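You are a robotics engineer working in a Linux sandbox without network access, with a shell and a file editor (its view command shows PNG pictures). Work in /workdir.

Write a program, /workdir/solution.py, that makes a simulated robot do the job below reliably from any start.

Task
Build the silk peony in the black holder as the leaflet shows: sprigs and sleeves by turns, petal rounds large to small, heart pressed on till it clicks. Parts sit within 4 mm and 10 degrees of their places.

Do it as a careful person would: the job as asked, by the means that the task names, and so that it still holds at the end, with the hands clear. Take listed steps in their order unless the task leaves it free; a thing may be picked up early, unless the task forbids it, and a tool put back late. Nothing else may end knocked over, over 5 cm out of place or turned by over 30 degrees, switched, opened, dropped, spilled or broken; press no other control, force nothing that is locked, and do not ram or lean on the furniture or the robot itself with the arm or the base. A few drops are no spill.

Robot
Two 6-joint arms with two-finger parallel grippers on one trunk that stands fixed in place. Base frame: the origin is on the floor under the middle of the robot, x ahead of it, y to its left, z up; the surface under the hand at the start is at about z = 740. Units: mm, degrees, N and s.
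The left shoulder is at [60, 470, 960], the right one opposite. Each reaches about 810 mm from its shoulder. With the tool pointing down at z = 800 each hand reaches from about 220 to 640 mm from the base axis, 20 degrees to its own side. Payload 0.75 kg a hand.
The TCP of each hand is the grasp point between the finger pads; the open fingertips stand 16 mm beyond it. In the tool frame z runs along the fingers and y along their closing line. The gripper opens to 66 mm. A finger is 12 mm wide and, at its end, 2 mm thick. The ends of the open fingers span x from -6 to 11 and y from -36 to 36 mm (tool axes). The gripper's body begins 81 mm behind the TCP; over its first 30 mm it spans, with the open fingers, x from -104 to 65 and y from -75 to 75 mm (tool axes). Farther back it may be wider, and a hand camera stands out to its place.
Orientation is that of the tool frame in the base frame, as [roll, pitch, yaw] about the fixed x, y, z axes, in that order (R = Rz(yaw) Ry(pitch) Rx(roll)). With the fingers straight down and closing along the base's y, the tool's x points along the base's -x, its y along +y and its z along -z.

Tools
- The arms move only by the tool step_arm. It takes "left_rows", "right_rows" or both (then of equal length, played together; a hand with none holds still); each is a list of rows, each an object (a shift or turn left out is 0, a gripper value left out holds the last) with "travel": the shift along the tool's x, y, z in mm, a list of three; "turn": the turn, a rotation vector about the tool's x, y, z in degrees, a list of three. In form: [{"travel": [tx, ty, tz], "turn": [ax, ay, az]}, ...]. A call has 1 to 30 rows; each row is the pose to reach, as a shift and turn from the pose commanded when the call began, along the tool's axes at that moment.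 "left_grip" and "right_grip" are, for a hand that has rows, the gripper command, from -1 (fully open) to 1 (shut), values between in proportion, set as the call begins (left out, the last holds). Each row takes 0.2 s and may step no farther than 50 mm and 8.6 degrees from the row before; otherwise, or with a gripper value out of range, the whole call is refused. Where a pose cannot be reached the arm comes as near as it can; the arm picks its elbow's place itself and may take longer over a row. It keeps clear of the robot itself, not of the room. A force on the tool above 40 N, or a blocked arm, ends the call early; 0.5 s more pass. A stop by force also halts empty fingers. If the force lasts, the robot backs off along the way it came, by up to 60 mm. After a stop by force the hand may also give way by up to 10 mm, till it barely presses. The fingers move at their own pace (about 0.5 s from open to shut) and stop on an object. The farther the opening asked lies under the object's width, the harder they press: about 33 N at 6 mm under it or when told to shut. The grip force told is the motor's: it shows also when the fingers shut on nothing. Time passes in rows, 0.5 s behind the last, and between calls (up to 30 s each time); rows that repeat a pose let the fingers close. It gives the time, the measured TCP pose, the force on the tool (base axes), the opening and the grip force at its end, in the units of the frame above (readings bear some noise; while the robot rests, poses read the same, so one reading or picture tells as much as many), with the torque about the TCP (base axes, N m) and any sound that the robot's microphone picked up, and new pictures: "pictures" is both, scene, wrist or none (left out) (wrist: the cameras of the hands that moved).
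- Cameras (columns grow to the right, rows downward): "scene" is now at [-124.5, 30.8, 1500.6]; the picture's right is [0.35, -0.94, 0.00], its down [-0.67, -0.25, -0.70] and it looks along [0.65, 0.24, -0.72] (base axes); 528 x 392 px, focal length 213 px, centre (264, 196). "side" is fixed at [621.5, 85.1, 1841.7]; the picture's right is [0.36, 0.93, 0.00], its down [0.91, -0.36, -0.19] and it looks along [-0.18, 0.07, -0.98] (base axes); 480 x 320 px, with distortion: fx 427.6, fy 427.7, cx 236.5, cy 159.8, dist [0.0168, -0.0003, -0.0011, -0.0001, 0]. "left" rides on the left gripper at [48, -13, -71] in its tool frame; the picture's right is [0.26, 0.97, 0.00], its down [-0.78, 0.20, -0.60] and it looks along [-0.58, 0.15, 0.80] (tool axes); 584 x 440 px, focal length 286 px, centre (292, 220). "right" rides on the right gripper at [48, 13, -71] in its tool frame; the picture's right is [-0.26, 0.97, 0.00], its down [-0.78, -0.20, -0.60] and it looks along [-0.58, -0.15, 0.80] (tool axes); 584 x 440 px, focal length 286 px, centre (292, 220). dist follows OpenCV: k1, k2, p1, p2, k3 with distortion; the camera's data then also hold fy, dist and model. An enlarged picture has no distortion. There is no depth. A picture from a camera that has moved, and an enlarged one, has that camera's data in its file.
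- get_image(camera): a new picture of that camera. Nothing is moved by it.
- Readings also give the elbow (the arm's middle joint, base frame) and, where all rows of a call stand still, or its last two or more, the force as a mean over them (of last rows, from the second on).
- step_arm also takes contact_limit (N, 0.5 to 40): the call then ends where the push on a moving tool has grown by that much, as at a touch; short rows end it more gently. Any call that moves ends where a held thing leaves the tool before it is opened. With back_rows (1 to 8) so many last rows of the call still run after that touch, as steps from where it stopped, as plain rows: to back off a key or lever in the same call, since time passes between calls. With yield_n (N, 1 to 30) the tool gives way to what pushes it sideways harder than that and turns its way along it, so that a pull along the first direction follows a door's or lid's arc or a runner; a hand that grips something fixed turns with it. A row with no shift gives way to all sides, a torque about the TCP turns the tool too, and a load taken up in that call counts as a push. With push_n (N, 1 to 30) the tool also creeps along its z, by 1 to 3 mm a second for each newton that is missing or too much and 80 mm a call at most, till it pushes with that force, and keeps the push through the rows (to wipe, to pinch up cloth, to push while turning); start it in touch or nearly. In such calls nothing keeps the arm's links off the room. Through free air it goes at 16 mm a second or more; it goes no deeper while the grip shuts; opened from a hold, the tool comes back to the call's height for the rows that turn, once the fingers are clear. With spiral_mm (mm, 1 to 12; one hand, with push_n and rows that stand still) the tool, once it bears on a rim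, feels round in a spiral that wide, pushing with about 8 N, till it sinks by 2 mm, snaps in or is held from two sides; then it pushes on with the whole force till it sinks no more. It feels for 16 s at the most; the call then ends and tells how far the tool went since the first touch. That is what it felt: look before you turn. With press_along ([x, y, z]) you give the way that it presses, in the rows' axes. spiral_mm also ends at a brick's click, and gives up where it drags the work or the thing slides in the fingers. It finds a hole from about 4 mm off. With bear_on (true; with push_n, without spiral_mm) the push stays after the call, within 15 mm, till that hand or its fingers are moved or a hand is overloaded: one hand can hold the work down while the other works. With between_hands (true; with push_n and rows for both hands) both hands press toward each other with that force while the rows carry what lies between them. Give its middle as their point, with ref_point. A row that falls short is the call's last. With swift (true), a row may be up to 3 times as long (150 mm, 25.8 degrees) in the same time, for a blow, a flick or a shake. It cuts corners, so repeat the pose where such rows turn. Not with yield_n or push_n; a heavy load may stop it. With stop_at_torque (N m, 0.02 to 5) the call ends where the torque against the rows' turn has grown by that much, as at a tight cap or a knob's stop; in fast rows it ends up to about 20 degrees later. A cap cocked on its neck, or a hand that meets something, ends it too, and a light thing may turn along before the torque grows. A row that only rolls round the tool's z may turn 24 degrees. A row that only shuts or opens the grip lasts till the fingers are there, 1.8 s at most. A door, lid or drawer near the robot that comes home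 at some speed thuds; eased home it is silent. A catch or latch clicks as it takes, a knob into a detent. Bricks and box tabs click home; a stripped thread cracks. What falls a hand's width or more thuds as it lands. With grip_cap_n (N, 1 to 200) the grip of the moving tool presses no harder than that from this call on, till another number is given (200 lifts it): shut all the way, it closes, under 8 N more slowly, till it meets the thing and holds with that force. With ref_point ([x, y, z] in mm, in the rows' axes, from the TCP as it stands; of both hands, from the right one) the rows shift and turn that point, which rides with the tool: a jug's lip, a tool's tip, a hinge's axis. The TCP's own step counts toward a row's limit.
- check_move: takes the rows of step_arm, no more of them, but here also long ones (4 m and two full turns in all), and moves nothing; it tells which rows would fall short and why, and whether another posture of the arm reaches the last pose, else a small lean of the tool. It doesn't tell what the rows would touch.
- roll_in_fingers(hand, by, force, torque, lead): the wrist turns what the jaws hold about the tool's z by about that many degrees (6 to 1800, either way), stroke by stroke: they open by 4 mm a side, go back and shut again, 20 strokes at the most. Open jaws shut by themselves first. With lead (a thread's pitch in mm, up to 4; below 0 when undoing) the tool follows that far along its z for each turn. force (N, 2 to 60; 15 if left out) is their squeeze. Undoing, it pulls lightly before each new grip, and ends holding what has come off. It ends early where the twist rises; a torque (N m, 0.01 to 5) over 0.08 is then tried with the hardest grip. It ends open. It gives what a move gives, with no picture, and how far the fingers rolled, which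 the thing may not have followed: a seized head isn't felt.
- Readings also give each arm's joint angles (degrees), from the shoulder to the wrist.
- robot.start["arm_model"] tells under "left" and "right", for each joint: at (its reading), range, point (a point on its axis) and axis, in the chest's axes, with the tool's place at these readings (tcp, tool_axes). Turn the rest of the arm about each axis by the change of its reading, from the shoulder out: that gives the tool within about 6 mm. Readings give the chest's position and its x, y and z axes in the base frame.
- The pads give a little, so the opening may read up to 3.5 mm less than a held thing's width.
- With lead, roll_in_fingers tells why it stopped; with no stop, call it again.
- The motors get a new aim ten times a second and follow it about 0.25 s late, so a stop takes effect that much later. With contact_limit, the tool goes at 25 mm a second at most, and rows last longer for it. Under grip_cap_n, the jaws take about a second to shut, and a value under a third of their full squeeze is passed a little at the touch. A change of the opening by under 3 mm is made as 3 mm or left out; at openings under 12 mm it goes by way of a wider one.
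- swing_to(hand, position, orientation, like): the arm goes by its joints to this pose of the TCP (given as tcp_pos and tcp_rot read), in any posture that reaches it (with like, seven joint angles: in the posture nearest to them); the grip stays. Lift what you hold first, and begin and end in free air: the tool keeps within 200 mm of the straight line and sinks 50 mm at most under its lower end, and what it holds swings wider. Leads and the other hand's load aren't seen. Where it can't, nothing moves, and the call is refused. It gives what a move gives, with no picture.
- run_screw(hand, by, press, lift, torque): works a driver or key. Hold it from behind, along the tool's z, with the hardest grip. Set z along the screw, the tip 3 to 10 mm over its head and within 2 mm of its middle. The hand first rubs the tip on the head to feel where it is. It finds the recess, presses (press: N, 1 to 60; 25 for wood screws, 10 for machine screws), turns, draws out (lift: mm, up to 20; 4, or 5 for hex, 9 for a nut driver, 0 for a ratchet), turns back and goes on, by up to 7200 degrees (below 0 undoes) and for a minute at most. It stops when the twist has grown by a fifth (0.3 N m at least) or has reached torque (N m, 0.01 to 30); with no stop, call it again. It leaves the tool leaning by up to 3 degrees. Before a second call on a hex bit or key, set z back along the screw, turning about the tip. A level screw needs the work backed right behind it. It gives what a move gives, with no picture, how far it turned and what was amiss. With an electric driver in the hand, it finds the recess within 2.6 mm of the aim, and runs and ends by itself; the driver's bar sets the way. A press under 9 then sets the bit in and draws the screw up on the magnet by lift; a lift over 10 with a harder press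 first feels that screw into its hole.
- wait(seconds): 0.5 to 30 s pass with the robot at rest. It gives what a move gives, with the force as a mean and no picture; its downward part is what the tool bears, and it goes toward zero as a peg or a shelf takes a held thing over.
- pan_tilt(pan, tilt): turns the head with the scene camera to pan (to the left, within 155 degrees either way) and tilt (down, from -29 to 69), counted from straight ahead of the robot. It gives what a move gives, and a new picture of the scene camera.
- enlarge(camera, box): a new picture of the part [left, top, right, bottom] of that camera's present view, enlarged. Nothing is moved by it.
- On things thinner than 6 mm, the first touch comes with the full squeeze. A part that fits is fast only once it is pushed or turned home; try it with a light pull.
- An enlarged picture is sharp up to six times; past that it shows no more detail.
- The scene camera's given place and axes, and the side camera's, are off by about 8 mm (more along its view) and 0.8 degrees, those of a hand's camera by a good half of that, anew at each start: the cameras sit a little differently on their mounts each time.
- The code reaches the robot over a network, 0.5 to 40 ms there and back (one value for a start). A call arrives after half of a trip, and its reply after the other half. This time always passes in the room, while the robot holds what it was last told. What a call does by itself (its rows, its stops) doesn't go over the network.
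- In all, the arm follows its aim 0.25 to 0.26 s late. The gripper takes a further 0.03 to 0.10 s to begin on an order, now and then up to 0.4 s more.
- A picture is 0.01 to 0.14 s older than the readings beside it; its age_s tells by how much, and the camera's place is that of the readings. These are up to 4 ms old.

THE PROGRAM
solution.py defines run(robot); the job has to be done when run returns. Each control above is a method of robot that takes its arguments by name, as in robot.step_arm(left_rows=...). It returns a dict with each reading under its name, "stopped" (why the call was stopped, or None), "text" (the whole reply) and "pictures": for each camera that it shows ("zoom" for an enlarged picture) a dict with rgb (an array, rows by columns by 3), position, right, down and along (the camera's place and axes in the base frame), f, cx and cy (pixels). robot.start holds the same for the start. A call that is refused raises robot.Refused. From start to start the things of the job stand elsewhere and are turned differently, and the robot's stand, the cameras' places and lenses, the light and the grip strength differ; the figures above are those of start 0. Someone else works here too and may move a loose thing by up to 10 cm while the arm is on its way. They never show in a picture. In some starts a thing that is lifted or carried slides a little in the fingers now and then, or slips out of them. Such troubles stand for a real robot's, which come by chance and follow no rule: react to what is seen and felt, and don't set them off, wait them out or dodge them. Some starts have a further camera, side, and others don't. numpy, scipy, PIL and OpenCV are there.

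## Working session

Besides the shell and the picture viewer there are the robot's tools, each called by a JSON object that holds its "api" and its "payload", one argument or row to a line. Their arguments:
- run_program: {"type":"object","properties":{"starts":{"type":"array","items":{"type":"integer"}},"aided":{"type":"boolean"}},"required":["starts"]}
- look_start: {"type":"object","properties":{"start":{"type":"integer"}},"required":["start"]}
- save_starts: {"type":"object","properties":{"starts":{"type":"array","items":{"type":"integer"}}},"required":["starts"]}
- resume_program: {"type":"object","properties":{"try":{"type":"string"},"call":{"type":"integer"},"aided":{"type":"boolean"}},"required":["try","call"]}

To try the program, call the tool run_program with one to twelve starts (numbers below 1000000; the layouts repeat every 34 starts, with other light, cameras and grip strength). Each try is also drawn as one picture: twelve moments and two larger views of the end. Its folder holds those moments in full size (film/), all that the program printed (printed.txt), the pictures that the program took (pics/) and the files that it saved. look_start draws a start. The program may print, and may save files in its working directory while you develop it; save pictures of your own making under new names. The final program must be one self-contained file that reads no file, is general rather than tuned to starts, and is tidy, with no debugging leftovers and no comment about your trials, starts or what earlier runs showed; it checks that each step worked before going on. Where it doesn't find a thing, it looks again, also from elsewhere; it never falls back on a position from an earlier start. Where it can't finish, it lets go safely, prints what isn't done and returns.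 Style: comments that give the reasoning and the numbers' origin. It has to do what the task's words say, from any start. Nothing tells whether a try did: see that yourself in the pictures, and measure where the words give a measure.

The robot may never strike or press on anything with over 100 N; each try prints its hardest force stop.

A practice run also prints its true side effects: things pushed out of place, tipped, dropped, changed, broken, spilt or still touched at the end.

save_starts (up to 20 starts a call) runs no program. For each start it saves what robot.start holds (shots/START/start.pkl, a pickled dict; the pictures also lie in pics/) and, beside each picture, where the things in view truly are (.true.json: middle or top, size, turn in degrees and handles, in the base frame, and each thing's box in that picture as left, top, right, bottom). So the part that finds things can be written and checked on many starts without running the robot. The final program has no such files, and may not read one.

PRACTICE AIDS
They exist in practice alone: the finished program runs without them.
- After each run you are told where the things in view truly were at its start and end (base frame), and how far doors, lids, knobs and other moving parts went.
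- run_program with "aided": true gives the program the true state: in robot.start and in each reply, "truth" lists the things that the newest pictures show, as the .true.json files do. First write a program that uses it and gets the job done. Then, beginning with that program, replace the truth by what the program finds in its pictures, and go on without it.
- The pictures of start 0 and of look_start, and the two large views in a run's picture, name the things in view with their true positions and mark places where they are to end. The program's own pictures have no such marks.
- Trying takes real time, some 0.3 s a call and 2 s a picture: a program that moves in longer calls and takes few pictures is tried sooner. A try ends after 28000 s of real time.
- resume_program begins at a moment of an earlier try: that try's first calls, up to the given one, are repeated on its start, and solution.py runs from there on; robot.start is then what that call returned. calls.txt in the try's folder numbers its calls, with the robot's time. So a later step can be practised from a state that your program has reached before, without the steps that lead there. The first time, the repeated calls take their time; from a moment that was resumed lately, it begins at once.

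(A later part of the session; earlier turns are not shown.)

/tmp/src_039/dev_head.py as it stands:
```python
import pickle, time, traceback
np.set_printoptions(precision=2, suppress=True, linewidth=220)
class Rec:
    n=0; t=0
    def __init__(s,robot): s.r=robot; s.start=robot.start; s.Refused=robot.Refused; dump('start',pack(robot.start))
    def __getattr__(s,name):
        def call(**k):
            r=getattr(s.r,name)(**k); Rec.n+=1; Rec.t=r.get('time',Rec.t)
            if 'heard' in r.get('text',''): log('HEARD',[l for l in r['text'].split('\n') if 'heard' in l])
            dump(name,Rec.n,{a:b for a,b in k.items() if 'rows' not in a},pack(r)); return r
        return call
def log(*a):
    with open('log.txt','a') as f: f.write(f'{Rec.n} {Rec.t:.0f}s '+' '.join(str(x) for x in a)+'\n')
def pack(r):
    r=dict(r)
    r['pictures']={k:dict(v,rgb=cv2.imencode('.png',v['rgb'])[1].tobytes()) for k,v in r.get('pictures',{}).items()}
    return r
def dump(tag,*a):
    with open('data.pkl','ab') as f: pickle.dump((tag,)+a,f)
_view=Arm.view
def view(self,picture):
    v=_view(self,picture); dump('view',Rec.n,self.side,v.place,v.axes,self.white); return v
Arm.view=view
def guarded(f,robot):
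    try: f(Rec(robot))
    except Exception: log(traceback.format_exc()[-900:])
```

View /workdir/view/a.png

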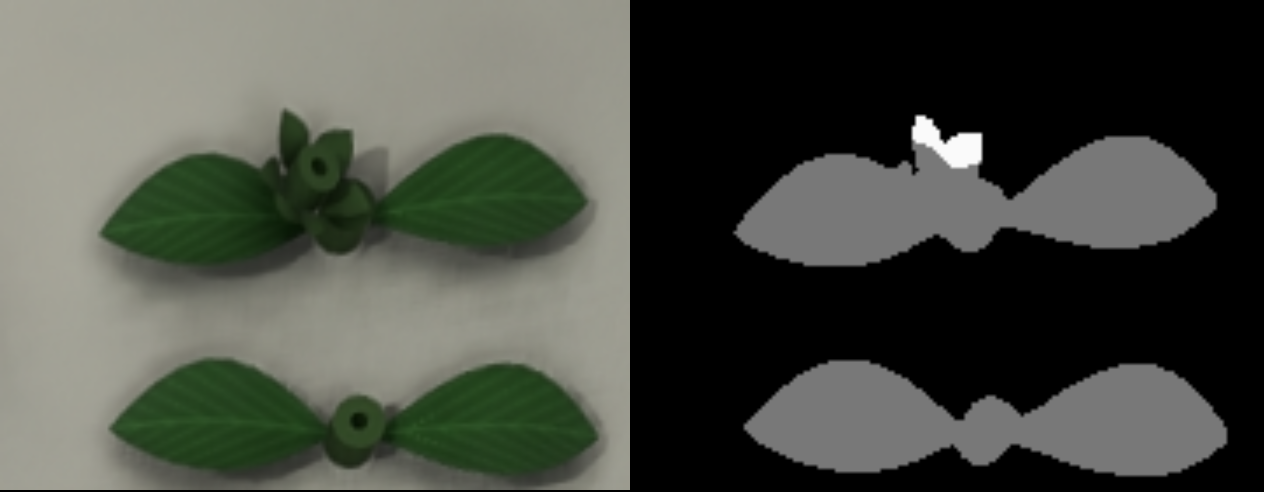

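```bash
cd /workdir; ls; wc -l src/*.py; cat tools/b2.sh; cat src/10_base.py src/20_arm.py
```

```text
__pycache__
cal
dev
pics
runs
shots
solution.py
src
start0
states
tools
view
  112 src/10_base.py
  207 src/20_arm.py
  264 src/30_survey.py
  118 src/35_close.py
   80 src/40_calibrate.py
  166 src/50_room.py
  340 src/70_job.py
  344 src/80_flower.py
   26 src/dev_head.py
 1657 total
cd /workdir; cat src/[0-9]*.py src/dev_head.py "$@" > solution.py; python3 -m py_compile solution.py
import copy
import itertools
import re

import cv2
import numpy as np
from scipy import ndimage
from scipy.optimize import least_squares
from scipy.spatial import cKDTree
from scipy.spatial.transform import Rotation

TABLE = 740.0
UP = np.array([0.0, 0.0, 1.0])


class Trouble(Exception):
    """A step that could not be done; the text says which and why."""


# ------------------------------------------------------------------ geometry

def turn(vector):
    """Rotation matrix (or matrices) of a rotation vector in degrees."""
    return Rotation.from_rotvec(np.array(vector, float), degrees=True).as_matrix()


def turn_of(matrix):
    return Rotation.from_matrix(matrix).as_rotvec(degrees=True)


def norm(vector):
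    return np.linalg.norm(vector, axis=-1)


def unit(vector):
    return np.asarray(vector, float) / norm(vector)[..., None]


def heading(azimuth):
    return np.array([np.cos(np.radians(azimuth)), np.sin(np.radians(azimuth)), 0.0])


def azimuth_of(vector):
    return np.degrees(np.arctan2(vector[1], vector[0]))


def wrap(angle, period=360.0):
    return (angle + period / 2) % period - period / 2


def at_height(point, z):
    return np.array([point[0], point[1], z], float)


def lean(yaw, tilt):
    """Tool axes with the fingers down and leaning toward the azimuth yaw, the hand camera behind them."""
    return turn([0, 0, yaw]) @ turn([0, -tilt, 0]) @ np.diag([-1.0, 1.0, -1.0])


# ---------------------------------------------------------------- kinematics
# Link lengths and joint ranges are those of robot.start["arm_model"]; the third of its seven joints is locked.

SHOULDER = {"left": np.array([60.0, 470.0, 960.0]), "right": np.array([60.0, -470.0, 960.0])}
MIRROR = {"left": -1.0, "right": 1.0}
UPPER_ARM = np.array([60.0, 0.0, 300.0])
FOREARM, HAND = 300.0, 200.0
FLANGE = np.array([[0, 0, 1.0], [0, 1, 0], [-1, 0, 0]])
# The elbow is straight at 11 degrees; 22 costs only 3 mm of reach and leaves room to correct.
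JOINT_LOW = np.array([-165.0, -95.0, 22.0, -160.0, -100.0, -160.0])
JOINT_HIGH = np.array([165.0, 67.0, 160.0, 160.0, 120.0, 160.0])


def about(axis, angle):
    """Rotation matrices about a coordinate axis, for an array of angles."""
    cos, sin = np.cos(np.radians(angle)), np.sin(np.radians(angle))
    i, j = (axis + 1) % 3, (axis + 2) % 3
    matrix = np.zeros(np.shape(angle) + (3, 3))
    matrix[..., axis, axis] = 1
    matrix[..., i, i] = matrix[..., j, j] = cos
    matrix[..., i, j], matrix[..., j, i] = -sin, sin
    return matrix


def forward(side, joints):
    """TCP, tool axes, wrist and elbow for one set of joint angles or for an array of them."""
    q, mirror = np.moveaxis(np.asarray(joints, float), -1, 0), MIRROR[side]
    axes = about(2, mirror * q[0]) @ about(1, q[1])
    elbow = SHOULDER[side] + axes @ UPPER_ARM
    axes = axes @ about(1, q[2] - 90)
    wrist = elbow + FOREARM * axes[..., 0]
    axes = axes @ about(0, mirror * q[3]) @ about(1, q[4]) @ about(0, mirror * q[5])
    return wrist + HAND * axes[..., 0], axes @ FLANGE, wrist, elbow


def inverse(side, tcp, axes, near=None):
    """Joint angles, elbow up; the wrist is bent down unless near asks otherwise. Too far gives a straight elbow."""
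    mirror, upper = MIRROR[side], norm(UPPER_ARM)
    wrist = tcp - HAND * axes[:, 2] - SHOULDER[side]
    waist = azimuth_of(wrist)
    bend = np.arccos(np.clip((wrist @ wrist - upper ** 2 - FOREARM ** 2) / (2 * upper * FOREARM), -1, 1))
    kink = np.arctan2(UPPER_ARM[0], UPPER_ARM[2])
    inner = np.arctan2(FOREARM * np.sin(bend), upper + FOREARM * np.cos(bend))
    shoulder = np.degrees(np.arctan2(norm(wrist[:2]), wrist[2]) - inner - kink)
    elbow = np.degrees(bend + kink)
    rest = (about(2, waist) @ about(1, shoulder + elbow - 90)).T @ axes @ FLANGE.T
    roll, pitch, spin = np.degrees([np.arctan2(rest[1, 0], -rest[2, 0]), np.arccos(np.clip(rest[0, 0], -1, 1)),
                                    np.arctan2(rest[0, 1], rest[0, 2])])
    plain = np.array([mirror * waist, shoulder, elbow, mirror * roll, pitch, mirror * spin])
    flipped = np.r_[plain[:3], wrap(plain[3] + 180), -pitch, wrap(plain[5] + 180)]
    if near is not None and norm(flipped - near) < norm(plain - near):
        return flipped
    return plain


# ------------------------------------------------------------------ pictures

class View:
    """A picture with the best known place of its camera."""

    def __init__(self, picture, place, axes):
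        self.covered, self.joints = None, 0     # of a hand's camera: mask of the fingers, and the arm's joint angles
        self.rgb, self.focal = picture["rgb"], picture["f"]
        self.centre = np.array([picture["cx"], picture["cy"]]) - 0.5     # pixel middles count from 0
        self.place, self.axes = place, axes
        self.size = np.array(self.rgb.shape[1::-1])

    def depth(self, points):
        return (points - self.place) @ self.axes[:, 2]

    def pixel(self, points):
        local = (np.asarray(points, float) - self.place) @ self.axes
        return self.centre + self.focal * local[..., :2] / np.maximum(local[..., 2:], 1.0)

    def ray(self, pixel):
        flat = (np.asarray(pixel, float) - self.centre) / self.focal
        return unit(np.concatenate([flat, np.ones_like(flat[..., :1])], -1) @ self.axes.T)

    def on_level(self, pixel, z):
        ray = self.ray(pixel)
        return self.place + ray * ((z - self.place[2]) / ray[..., 2:])

    def clear(self, pixel):
        return 1 if self.covered is None else 1 - cv2.remap(self.covered.astype(np.uint8), pixel, None, cv2.INTER_NEAREST)

    def shows(self, points, margin=0):
        pixel = self.pixel(points)
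        return ((pixel >= margin) & (pixel <= self.size - 1 - margin)).all(-1)


def told_pose(picture):
    axes = np.array([picture["right"], picture["down"], picture["along"]], float).T
    return np.array(picture["position"], float), Rotation.from_matrix(axes).as_matrix()


def enlarge_box(view, point, width):
    """A box of the picture's own shape round point, about width mm wide there; six times is the sharp limit."""
    half = view.size / 2 * np.clip(width * view.focal / view.depth(point) / view.size[0], 1 / 6, 1)
    middle = np.clip(view.pixel(point), half, view.size - half)
    return [int(round(v)) for v in np.r_[middle - half, middle + half]]


# ---------------------------------------------------------------------- arms

def true_chain(side, joints, errors):
    """forward() with the arm's errors: six joint offsets, then the shift and the turn of its foot."""
    tcp, axes, wrist, elbow = forward(side, joints + errors[:6])
    foot, shoulder = turn(errors[9:12]), SHOULDER[side]
    tcp, wrist, elbow = ((point - shoulder) @ foot.T + shoulder + errors[6:9] for point in (tcp, wrist, elbow))
    return tcp, foot @ axes, wrist, elbow


class Link:
    """The robot, its last reply that had readings, and whether a click has been heard."""

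    def __init__(self, robot):
        self.robot, self.reply, self.clicked = robot, robot.start, False

    def move(self, control, **arguments):
        self.reply = getattr(self.robot, control)(**arguments)
        self.clicked |= bool(re.search("heard:.*(snap|click)", self.reply["text"]))
        return self.reply


class Arm:
    """One arm. Poses in and out are true ones; errors (see calibrate) leads from the readings to them."""

    def __init__(self, link, side):
        self.link, self.robot, self.side = link, link.robot, side
        self.errors = np.zeros(18)          # 12 for true_chain, then the shift and turn of the camera on the hand
        self.command = self.read()          # rows count from the commanded pose, so it is followed here
        self.load = np.zeros((0, 3))        # points on what the hand holds, in tool axes
        self.white = self.covered = self.corners = None     # see calibrate
        tcp, axes = self.command
        place, camera = told_pose(self.robot.start["pictures"][side])
        self.mount = axes.T @ (place - tcp), axes.T @ camera

    def value(self, name):
        return self.link.reply[f"{self.side}_{name}"]

    def read(self):
        angles = Rotation.from_euler("xyz", self.value("tcp_rot"), degrees=True)
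        return np.array(self.value("tcp_pos"), float), angles.as_matrix()

    def joints(self, pose=None):
        """Joint angles of a read pose, which is told more finely than the angles are."""
        return inverse(self.side, *(pose or self.read()), np.delete(self.value("joint angles"), 2))

    def pose(self):
        return true_chain(self.side, self.joints(), self.errors)[:2]

    def point(self, offset):
        tcp, axes = self.pose()
        return tcp + axes @ offset

    def outward(self, point):
        return heading(azimuth_of(point - SHOULDER[self.side]))

    def opening(self):
        return self.value("gripper_width")

    def solve(self, tcp, axes):
        """The joint readings for a true pose; None if it is out of reach or the wrist would be nearly straight."""
        foot, shoulder = turn(self.errors[9:12]), SHOULDER[self.side]
        tcp = foot.T @ (tcp - self.errors[6:9] - shoulder) + shoulder
        joints = inverse(self.side, tcp, foot.T @ axes) - self.errors[:6]
        return joints if (joints > JOINT_LOW).all() and (joints < JOINT_HIGH).all() and joints[4] > 12 else None

    def camera_on_hand(self, errors):
        return self.mount[0] + errors[12:15], turn(errors[15:18]) @ self.mount[1]

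    def camera(self, joints, errors=None):
        errors = self.errors if errors is None else errors
        (tcp, axes), (place, turned) = true_chain(self.side, joints, errors)[:2], self.camera_on_hand(errors)
        return tcp + axes @ place, axes @ turned

    def sees(self, joints, points):
        """Whether the camera would show all the points in that posture, none behind a finger."""
        picture, fingers = self.robot.start["pictures"][self.side], finger_points(self.opening())
        view, hand = View(picture, *self.camera(joints)), View(picture, *self.camera_on_hand(self.errors))
        outlines = [cv2.convexHull(hand.pixel(fingers[way * fingers[:, 1] > 0]).astype(np.float32)) for way in (-1, 1)]
        return view.shows(points).all() and all(cv2.pointPolygonTest(outline, pixel.tolist(), True) < -2
                                                for outline in outlines for pixel in view.pixel(points))

    def view(self, picture):
        place, camera = told_pose(picture)
        axes = camera @ self.mount[1].T
        joints = self.joints((place - axes @ self.mount[0], axes))
        view = View(picture, *self.camera(joints))
        view.joints = joints
        return view

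    def look(self, point=None, width=None):
        """A new picture of the hand's camera; with point and width, enlarged to that many mm round the point."""
        if point is None:
            return self.view(self.robot.get_image(camera=self.side)["pictures"][self.side])
        whole = View(self.robot.start["pictures"][self.side], *self.camera(self.joints()))
        return self.view(self.robot.enlarge(camera=self.side, box=enlarge_box(whole, point, width))["pictures"]["zoom"])

    def play(self, poses, grip=None, **options):
        """Command these read poses, one a row."""
        for first in range(0, len(poses), 30):
            (tcp, axes), rows = self.command, poses[first:first + 30]
            options[f"{self.side}_rows"] = [{"travel": (axes.T @ (p - tcp)).tolist(), "turn": turn_of(axes.T @ a).tolist()} for p, a in rows]
            if grip is not None:
                options[f"{self.side}_grip"] = grip
            reply = self.link.move("step_arm", **options)
            short = re.search(r"out of reach[^:]*: row ([\d, ]+)", reply["text"])
            if short: log("SHORT", len(rows), re.search(r"out of reach.*", reply["text"])[0])
            if reply["stopped"] or short and str(len(rows)) in re.findall(r"\d+", short[1]):
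                self.command = self.read()
                raise Trouble(f"the {self.side} arm stopped short: {reply['stopped'] or 'out of reach'}")
            self.command = rows[-1]

    def settle(self):
        """After a stop the commanded pose is known only roughly; a move to an absolute pose makes it exact again."""
        tcp, axes = self.read()
        self.link.move("swing_to", hand=self.side, position=(tcp + 5 * UP).tolist(), orientation=self.value("tcp_rot"),
                       like=self.value("joint angles"))
        self.command = tcp + 5 * UP, axes

    def follow(self, corners, pace=40):
        """Go straight in joint space through the corners, at most pace mm and 7 degrees a row, easing in and out."""
        corners = np.array([self.joints(self.command), *corners])
        fine = np.concatenate([np.linspace(a, b, 40) for a, b in zip(corners, corners[1:])])
        tcp, axes = forward(self.side, fine)[:2]
        steps = np.maximum(norm(np.diff(tcp, axis=0)) / pace, norm(turn_of(axes[:-1].transpose(0, 2, 1) @ axes[1:])) / 7)
        along = np.r_[0, np.cumsum(steps)]
        speeds = np.r_[0.3, 0.6, np.ones(int(max(0, np.ceil(along[-1] - 1.9)))), 0.6, 0.3, 0.1]
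        marks = np.cumsum(speeds) / speeds.sum() * along[-1]
        rows = np.stack([np.interp(marks, along, column) for column in fine.T], -1)
        self.play(list(zip(*forward(self.side, rows)[:2])))

    def shift(self, travel, rotation=(0, 0, 0), pace=10, **options):
        """Move the command by a shift and a turn (base axes), never to where the elbow would be straight."""
        tcp, axes = self.command
        travel, rotation = np.asarray(travel, float), np.asarray(rotation, float)
        count = int(max(1, np.ceil(norm(travel) / pace), np.ceil(norm(rotation) / 5)))
        poses = []
        for part in np.arange(1, count + 1) / count:
            place, turned = tcp + travel * part, turn(rotation * part) @ axes
            wrist = place - HAND * turned[:, 2] - SHOULDER[self.side]
            poses.append((place - unit(wrist) * max(0, norm(wrist) - 605), turned))
        self.play(poses, **options)

    def leave(self, travel):
        """Move by travel from where the tool is, whatever lead the command has built up."""
        self.shift(travel + (self.read()[0] - self.command[0]) * UP, pace=14)

    def set_opening(self, width, **options):
        self.play([self.command], grip=1 - width / 33, **options)

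    def approach(self, offset, point, axes=None, **options):
        """Shift the command by what the tool point offset still lacks to point; the joints' lag carries over."""
        tcp, now = self.pose()
        axes = now if axes is None else axes
        self.shift(point - tcp - axes @ offset, turn_of(axes @ now.T), **options)
        return point - self.point(offset)
```

```bash
cd /workdir; cat src/70_job.py
```

```text
# ----------------------------------------------------------------- the table

class Bench:
    """Seeing and moving things on the table."""

    def __init__(self, robot):
        self.link, self.robot = Link(robot), robot
        self.left, self.right = Arm(self.link, "left"), Arm(self.link, "right")
        self.arms = [self.left, self.right]
        self.scene = self.white = self.room = None
        self.parts = []                     # what stands on the table
        self.tip, self.done = None, 0       # the wire's tip, and how many of the steps are done
        self.held = None                    # arm, part and grasp
        self.setbacks = 0                   # within the present step

    def find(self, kind, width=0):
        return [part for part in self.parts if part.kind == kind and part.width == width]

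    def flower(self):
        """What the stem and the parts on it take up, as in Part.discs. A sprig may point any way."""
        discs = [(self.tip, 8, TIP + 10)] if self.done else []
        for (kind, width), seat in list(zip(STEPS, SEATS))[1:self.done]:
            _, radius, top = Part(kind, seat * UP, width=width).discs()[-1]
            discs.append((self.tip, FLOWER_RADIUS if kind == "sprig" else radius, top))
        return discs

    def heights(self, without=None):
        return self.room.heights([disc for part in self.parts if part is not without for disc in part.discs()] + self.flower())

    def other(self, arm):
        return self.right if arm is self.left else self.left

    def room_for(self, arm, heights=None):
        return clearance(arm, self.other(arm), heights or self.heights())

    def travel(self, arm, joints, heights=None):
        corners = None if joints is None else plan_path(arm.joints(), joints, self.room_for(arm, heights))
        log("travel", arm.side, joints, corners and len(corners))
        if corners is None:
            raise Trouble(f"the {arm.side} arm has no free way")
        arm.follow(corners)

    def park(self, arm):
        """Out of the scene camera's view of the table, and out of the other arm's way."""
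        joints = arm.solve(np.array([290, -520 * MIRROR[arm.side], 1080.0]), lean(-10 * MIRROR[arm.side], 10))
        if self.room is None:               # the hands start far above the table
            arm.follow([joints])
        elif abs(arm.joints() - joints).max() > 8:
            self.travel(arm, joints)

    def park_both(self):
        for arm in self.arms:
            self.park(arm)

    def scene_view(self, point, width):
        box = enlarge_box(View(self.robot.start["pictures"]["scene"], *self.scene), point, width)
        return View(self.robot.enlarge(camera="scene", box=box)["pictures"]["zoom"], *self.scene)

    def scene_views(self):
        self.park_both()
        return [self.scene_view(np.array([x, y, TABLE]), 400) for y in (-290, -20, 230, 480) for x in (370, 640)]

    def flower_outline(self):
        return cylinder(self.tip, max(radius for _, radius, _ in self.flower()) + 6, TABLE + 45, TIP + 10) if self.done else None

    def survey(self, views):
        survey = Survey(views, self.white, self.flower_outline())
        hidden = [part for part in self.parts if self.done and survey.hides(part)]      # they are taken to be still there
        self.parts, self.room = survey.parts + hidden, Room(survey)
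        log("survey", [(str(p), p.top.round().tolist()) for p in self.parts], len(hidden))

    def search(self, kind, width):
        """Look for such a part with the hands' cameras, all round the holder: the flower hides some table from the head."""
        marks = circle(at_height(self.tip, TABLE), 170, 8)
        for arm in self.arms:
            arm.set_opening(66)
            for joints in study_poses(arm, marks, 10):
                if not self.find(kind, width) and self.room_for(arm)(joints)[0] > 35:
                    self.travel(arm, joints)
                    view = arm.look()
                    view.covered = arm.covered
                    seen = Survey([view], arm.white, self.flower_outline()).parts
                    log("search", [(str(p), p.top.round().tolist()) for p in seen])
                    self.parts += [part for part in seen if (part.kind, part.width) == (kind, width)]
            self.park(arm)

    def calibrate(self):
        """The readings are degrees off. The hubs, seen from many postures and by the scene camera, tell by how much."""
        told = self.scene = told_pose(self.link.move("pan_tilt", pan=8, tilt=47)["pictures"]["scene"])
        tiles = self.scene_views()
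        self.white = table_colour(tiles)
        self.survey(tiles)
        studies = []
        for arm in self.arms:
            views = []
            for joints in study_poses(arm, [part.top for part in self.parts if part.kind in ("round", "holder", "sprig")], 14):
                self.travel(arm, joints)
                views.append(arm.look())
            self.park(arm)
            arm.covered, arm.corners = find_fingers(arm, views)
            for view in views:
                view.covered = arm.covered
            arm.white = table_colour(views)
            studies.append((views, arm.white))
        # First only the rounds and the holder, which cannot be mistaken for each other; then every hole, close to its place.
        for window, kinds in ((60, ("round", "holder")), (9, ("round", "holder", "sprig", "calyx", "sleeve"))):
            parts = [part for part in self.parts if part.kind in kinds]
            sightings = [[(number, pixel - view.centre, view.focal, view.joints) for view in views for number, part in enumerate(parts)
                          if views is tiles or norm(view.place - part.top) < 450
                          if (pixel := find_hole(view, white, part, 9 if views is tiles else window)) is not None]
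                         for views, white in studies + [(tiles, self.white)]]
            if min(map(len, sightings)) < 8:
                raise Trouble("too few hubs were seen to calibrate the arms")
            values, miss = adjust(self.arms, told, parts, sightings)
            self.scene = told[0] + values[36:39], turn(values[39:42]) @ told[1]
            for arm, errors, (views, _) in zip(self.arms, values[:36].reshape(2, 18), studies):
                arm.errors = errors
                for view in views:
                    view.place, view.axes = arm.camera(view.joints)
            for view in tiles:
                view.place, view.axes = self.scene
            self.survey(tiles)
        log("calibrated", miss, list(map(len, sightings)), values[:42])
        for part, top in zip(parts, values[42:].reshape(-1, 3)):
            twin = min(self.find(part.kind, part.width), key=lambda other: norm(other.top - top))
            if norm(twin.top - top) < 14:
                twin.top = top

    def fits(self, arm, grasp, heights, elbow):
        """Whether the arm gets to the grasp and out again, its elbow bent by that much at least, touching nothing."""
        joints = arm.solve(grasp.tcp, grasp.axes)
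        return (joints is not None and joints[2] > elbow
                and (grasp.tcp - HAND * grasp.axes[:, 2])[0] > 258      # check_move refuses low wrists nearer than 250
                and heights.gap(grasp.tcp + finger_points(grasp.opening + 1) @ grasp.axes.T, exact=True) > 0.5
                and heights.gap(arm_points(arm, joints, BODY))[0] > 8
                and arm.solve(grasp.tcp + 45 * UP - 8 * arm.outward(grasp.tcp), grasp.axes) is not None)

    def grasps(self, arm, part, heights, elbows=(36, 22)):
        """The ways in which the arm can take the part, best first."""
        out = azimuth_of(arm.outward(part.top))
        if part.lying():                  # leaning back, so that a quarter turn forward sets it upright
            halves = (0, 180) if part.kind == "sleeve" else (0,)
            options = [(abs(tilt + 30) / 10, azimuth_of(part.axis) + half, tilt) for half in halves for tilt in (-30, -15, 0, 15, 30)]
        else:
            yaws = [(0, out + swing) for swing in range(-180, 180, 15)]
            if part.kind == "sprig":        # the fingers must come down between the leaves
                yaws = [(abs(skew) / 12, part.yaw + half + skew) for half in (0, 180) for skew in range(-40, 41, 10)]
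            options = [(cost + abs(tilt - 18) / 8, yaw, tilt) for cost, yaw in yaws for tilt in (-25, -12, 0, 10, 18, 24, 30, 34, 37, 40, 43)
                       if tilt <= STEEPEST.get(part.width, 90)]
        random = np.random.default_rng(self.setbacks)       # what has failed is not tried in just the same way again
        options.sort(key=lambda option: option[0] + abs(wrap(option[1] - out)) / 45 + min(self.setbacks, 1) * random.uniform())
        if reach(arm.side, part.top) < SPAN:
            for elbow, (_, yaw, tilt) in itertools.product(elbows, options):
                if self.fits(arm, grasp := Grasp(part, yaw, tilt), heights, elbow):
                    yield grasp

    def come_down(self, arm, offset, point, axes, tolerance):
        """Ever shorter steps, all downward and outward: joints that never reverse keep their lag, so the last is exact."""
        out, pushes = arm.outward(point), []
        for height in (28, 18, 11, 6, 3, 1, 0, 0, 0, 0):
            goal = point + height * (UP - 0.2 * out)
            goal[2] = min(goal[2], arm.point(offset)[2])
            arm.approach(offset, goal, axes if height > 10 else None, pace=4)
            miss = point - arm.point(offset)
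            pushes.append(arm.value("wrist_force")[2])
            if height < 4 and miss[2] > -0.8 and norm(miss[:2]) < tolerance + max(miss[2], 0) / 3:      # each correction lets it sag
                break
            if height < 15 and pushes[-1] > np.median(pushes[:3]) + 6:       # more than friction: it rests on something
                break
        log("down", miss, turn_of(arm.pose()[1] @ axes.T), np.array(pushes))
        return miss

    def inspect(self, arm, part, views):
        """Set the part's place, and how a small one lies, by close pictures from two sides."""
        top, axis, miss = None, UP, np.inf
        if part.kind in PROFILE:
            top, axis, miss = fit_outline(views, arm.white, part)
            log("outline", part, top, axis, miss)
        if miss > 0.45 and not part.lying():        # no outline of its own, or one that merges with a neighbour's
            pixels = [match_hole(view, arm.white, part, 18, part.top) for view in views]
            if all(pixel is not None for pixel in pixels):
                (top, miss), axis = triangulate(views, pixels), UP
        if miss > 1:
            raise Trouble(f"the {part} is not where it was")
        log("inspect", part, top, top - part.top, miss)
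        # The depth is the least sure, but the table, the 8 mm pin board and the stem's rest are level and of known height.
        level = None
        if axis[2] > 0.99:
            axis, level = UP, TABLE + HUB_HEIGHT[part.kind] + 8 * (top[2] > TABLE + HUB_HEIGHT[part.kind] + 4)
        elif abs(axis[2]) < 0.25 and part.kind == "stem":
            axis, level = heading(azimuth_of(axis)), STEM_REST if top[2] > STEM_REST - 6 else TABLE + 5.5
        elif abs(axis[2]) < 0.14 and part.kind == "sleeve":
            axis, level = heading(azimuth_of(axis)), TABLE + 5.5 + 8 * (top[2] > TABLE + 9.5)
        if level and top[2] < level + (10 if part.kind == "stem" else 3.5):
            top = views[-1].on_level(views[-1].pixel(top), level)
        part.top, part.axis = top, axis

    def first_look(self, arm, part, grasp, heights):
        """A posture above the grasp and to its side, so that this view and the one from just above it give the depth."""
        hand = np.r_[BODY, finger_points(grasp.opening)]
        needed = np.concatenate([circle(part.top - part.axis * HUB_HEIGHT[part.kind] * share, 14, 8) for share in (0, 0.5, 1)])
        for aside, up, back in itertools.product((50, -50, 30, -30, 0), (100, 70), (25, 0, 50, -25, 75)):
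            joints = arm.solve(grasp.tcp + up * UP - back * heading(grasp.yaw) + aside * grasp.axes[:, 1], grasp.axes)
            if joints is not None and arm.sees(joints, needed) and heights.gap(arm_points(arm, joints, hand))[0] > 20:
                return joints
        return arm.solve(grasp.tcp + 45 * UP - 8 * arm.outward(part.top), grasp.axes)

    def take(self, arm, part, grasp):
        """Look at the part closely, grip it and lift it. False if it lies otherwise than the grasp was meant for."""
        self.park(self.other(arm))
        heights, out = self.heights(), arm.outward(part.top)
        arm.set_opening(grasp.opening)
        self.travel(arm, self.first_look(arm, part, grasp, heights), heights)
        middle, width = part.top - part.axis * HUB_HEIGHT[part.kind] / 2, 50 + 1.4 * HUB_HEIGHT[part.kind]
        views = [arm.look(middle, width + 20)]
        arm.approach(grasp.offset, grasp.point + 42 * UP - 8 * out, grasp.axes)
        views.append(arm.look(middle, width))
        axis = part.axis
        self.inspect(arm, part, views)
        if abs(axis @ part.axis) < 0.7:
            return False
        grasp = Grasp(part, azimuth_of(part.axis * np.sign(part.axis @ heading(grasp.yaw))) if part.lying() else grasp.yaw, grasp.tilt)
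        self.come_down(arm, grasp.offset, grasp.point, grasp.axes, min((grasp.opening - grasp.width) / 6, 1.8))
        arm.set_opening(0, grip_cap_n=grasp.force)
        # The fingers have centred it; along their other axes it sits where it stood.
        tcp, axes = arm.pose()
        grasp.up = unit(axes.T @ grasp.axes @ grasp.up * [1, 0, 1])
        grasp.foot = axes.T @ (grasp.tcp + grasp.axes @ grasp.foot - tcp) * [1, 0, 1]
        log("gripped", part, arm.opening(), grasp.yaw, grasp.tilt, grasp.up, grasp.foot)
        if not -4 < arm.opening() - grasp.width < 2:
            raise Trouble(f"the {part} was not gripped")
        self.parts.remove(part)
        self.held = arm, part, grasp
        arm.load = (np.concatenate([circle(at_height(middle, z), radius, 12) for middle, radius, top in part.discs()[::2]
                                    for z in (top, grasp.point[2] - 4)]) - tcp) @ axes
        arm.leave(75 * UP - 12 * out)
        if not self.holds():
            raise Trouble(f"the {part} did not stay in the fingers")
        return True

    def holds(self):
        return self.held is not None and self.held[0].opening() > self.held[2].width - 5

    def let_go(self, away):
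        arm, _, grasp = self.held
        arm.set_opening(grasp.opening)
        self.held, arm.load = None, arm.load[:0]
        arm.leave(away)

    def free_place(self, arm, part, grasp, wanted, passing):
        """The part as it would stand on the handiest bare spot that is wanted, and the yaw of the hand that puts it there.

        The spot is in the left hand's reach if the part is passing, else outside the shared patch."""
        chart, heights = self.room.chart, self.heights()
        room = cv2.distanceTransform(np.uint8(self.room.spare & (heights.exact == TABLE)), cv2.DIST_L2, 5)
        spots = chart.points[::9, ::9].reshape(-1, 3) * [1, 1, 0] + TABLE * UP
        far = np.maximum(reach(arm.side, spots), reach("left", spots) * passing)
        usable = (far < SPAN - 10) & (passing | ~shared(spots)) & (room[chart.index(spots)] > 20)
        spots, far = spots[usable], far[usable]
        cost = norm(spots - part.top) / 3 + 2 * np.maximum(0, far - 560) + 6 * np.maximum(0, 45 - room[chart.index(spots)])
        options, refused = [], []
        for swing in range(-180, 180, 15):
            askew = abs(wrap(grasp.yaw + swing - azimuth_of((spots - SHOULDER[arm.side]).T)))
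            free = np.all([room[chart.index(spots + middle)] > radius + 6 for middle, radius, _ in part.moved(0 * UP, swing).discs()], 0)
            options += [(cost[k] + askew[k], k, swing) for k in np.flatnonzero(free & (askew < (181 if part.lying() else 80)))]
        for _, k, swing in sorted(options):
            moved, turned = part.moved(spots[k], swing), swing * (part.kind == "sprig" or part.lying())
            if any(turned == other and norm(spots[k] - spot) < 20 for spot, other in refused):
                continue
            if self.fits(arm, Grasp(moved, grasp.yaw + swing, grasp.tilt), heights, 32):
                if wanted(moved):
                    return moved, grasp.yaw + swing
                refused.append((spots[k], turned))
        return None

    def put(self, moved, yaw):
        """Set the held part down in that place."""
        arm, part, grasp = self.held
        goal, out = Grasp(moved, yaw, grasp.tilt), arm.outward(moved.top)
        axes = goal.axes if moved.lying() else grasp.upright(yaw)
        point = goal.tcp + goal.axes @ goal.foot
        self.travel(arm, arm.solve(point + 45 * UP - 8 * out - axes @ grasp.foot, axes))
        self.come_down(arm, grasp.foot, point, axes, 4)
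        part.top, part.yaw, part.axis = moved.top, moved.yaw, moved.axis
        self.parts.append(part)
        self.let_go(75 * UP - 12 * out)

    def relocation(self, part, wanted, arms=None, passing=True):
        """Arm, grasp, place and yaw that bring the part to a free place that is wanted; None if none of the arms can."""
        for arm in arms or sorted(self.arms, key=lambda arm: reach(arm.side, part.top)):
            least = -90
            for grasp in itertools.islice(self.grasps(arm, part, self.heights(part)), 100):
                if grasp.tilt > least:          # only a hand that leans more gets farther
                    if place := self.free_place(arm, part, grasp, wanted, passing):
                        return arm, grasp, *place
                    least = grasp.tilt + 8
        return None

    def relocate(self, part, *wishes):
        """False if there is no way. True if the part was moved, or was found to lie otherwise than was thought."""
        if plan := self.relocation(part, *wishes):
            arm, grasp, moved, yaw = plan
            log("relocate", part, arm.side, part.top, moved.top, yaw)
            if self.take(arm, part, grasp):
                self.put(moved, yaw)
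        return plan is not None

    def draw_near(self, part):
        """Bring a round whose hub is out of reach 45 mm closer, by the nearest petal. False if neither hand can."""
        heights, radius = self.heights(part), part.width / 2
        for arm, aside, tilt in itertools.product(sorted(self.arms, key=lambda arm: reach(arm.side, part.top)), (0, 25, -25, 45, -45), (25, 35, 45)):
            # One finger goes inside the cup and one outside, 9 mm down its wall, which slopes like the hand.
            yaw = azimuth_of(arm.outward(part.top))
            way, grasp = -heading(yaw + aside), Grasp(part, yaw, tilt)
            grasp.axes, grasp.opening = lean(yaw, tilt) @ turn([0, 0, 90 * MIRROR[arm.side]]), 24
            point = at_height(part.top - heading(yaw) * (radius - 4), TABLE + max(CUP_HEIGHT[part.width] - 9, 9))
            grasp.tcp = point - grasp.axes @ PAD
            place = np.concatenate([circle(part.top + way * along, radius + 3) for along in (30, 45)])
            if self.fits(arm, grasp, heights, 22) and (heights.exact[heights.chart.index(place)] == TABLE).all():
                log("draw", part, arm.side, part.top, aside, tilt)
                self.park(self.other(arm))
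                arm.set_opening(grasp.opening)
                self.travel(arm, arm.solve(grasp.tcp + 45 * UP + 8 * way, grasp.axes))
                self.come_down(arm, PAD, point, grasp.axes, 2)
                arm.look(part.top, 110)
                arm.set_opening(0, grip_cap_n=8)
                log("pinched", arm.opening(), arm.value("grip_force"), arm.value("wrist_force"))
                arm.look(part.top, 110)
                for along in (20, 45, 45):
                    miss = arm.approach(PAD, point + along * way + 2 * UP, pace=5)
                    log("drawn", miss, arm.point(PAD), arm.value("wrist_force"), arm.opening())
                arm.look(part.top + 45 * way, 110)
                arm.set_opening(grasp.opening)
                arm.look(part.top + 45 * way, 110)
                arm.leave(60 * UP + 30 * way)
                self.survey(self.scene_views())
                return True
        return False
```

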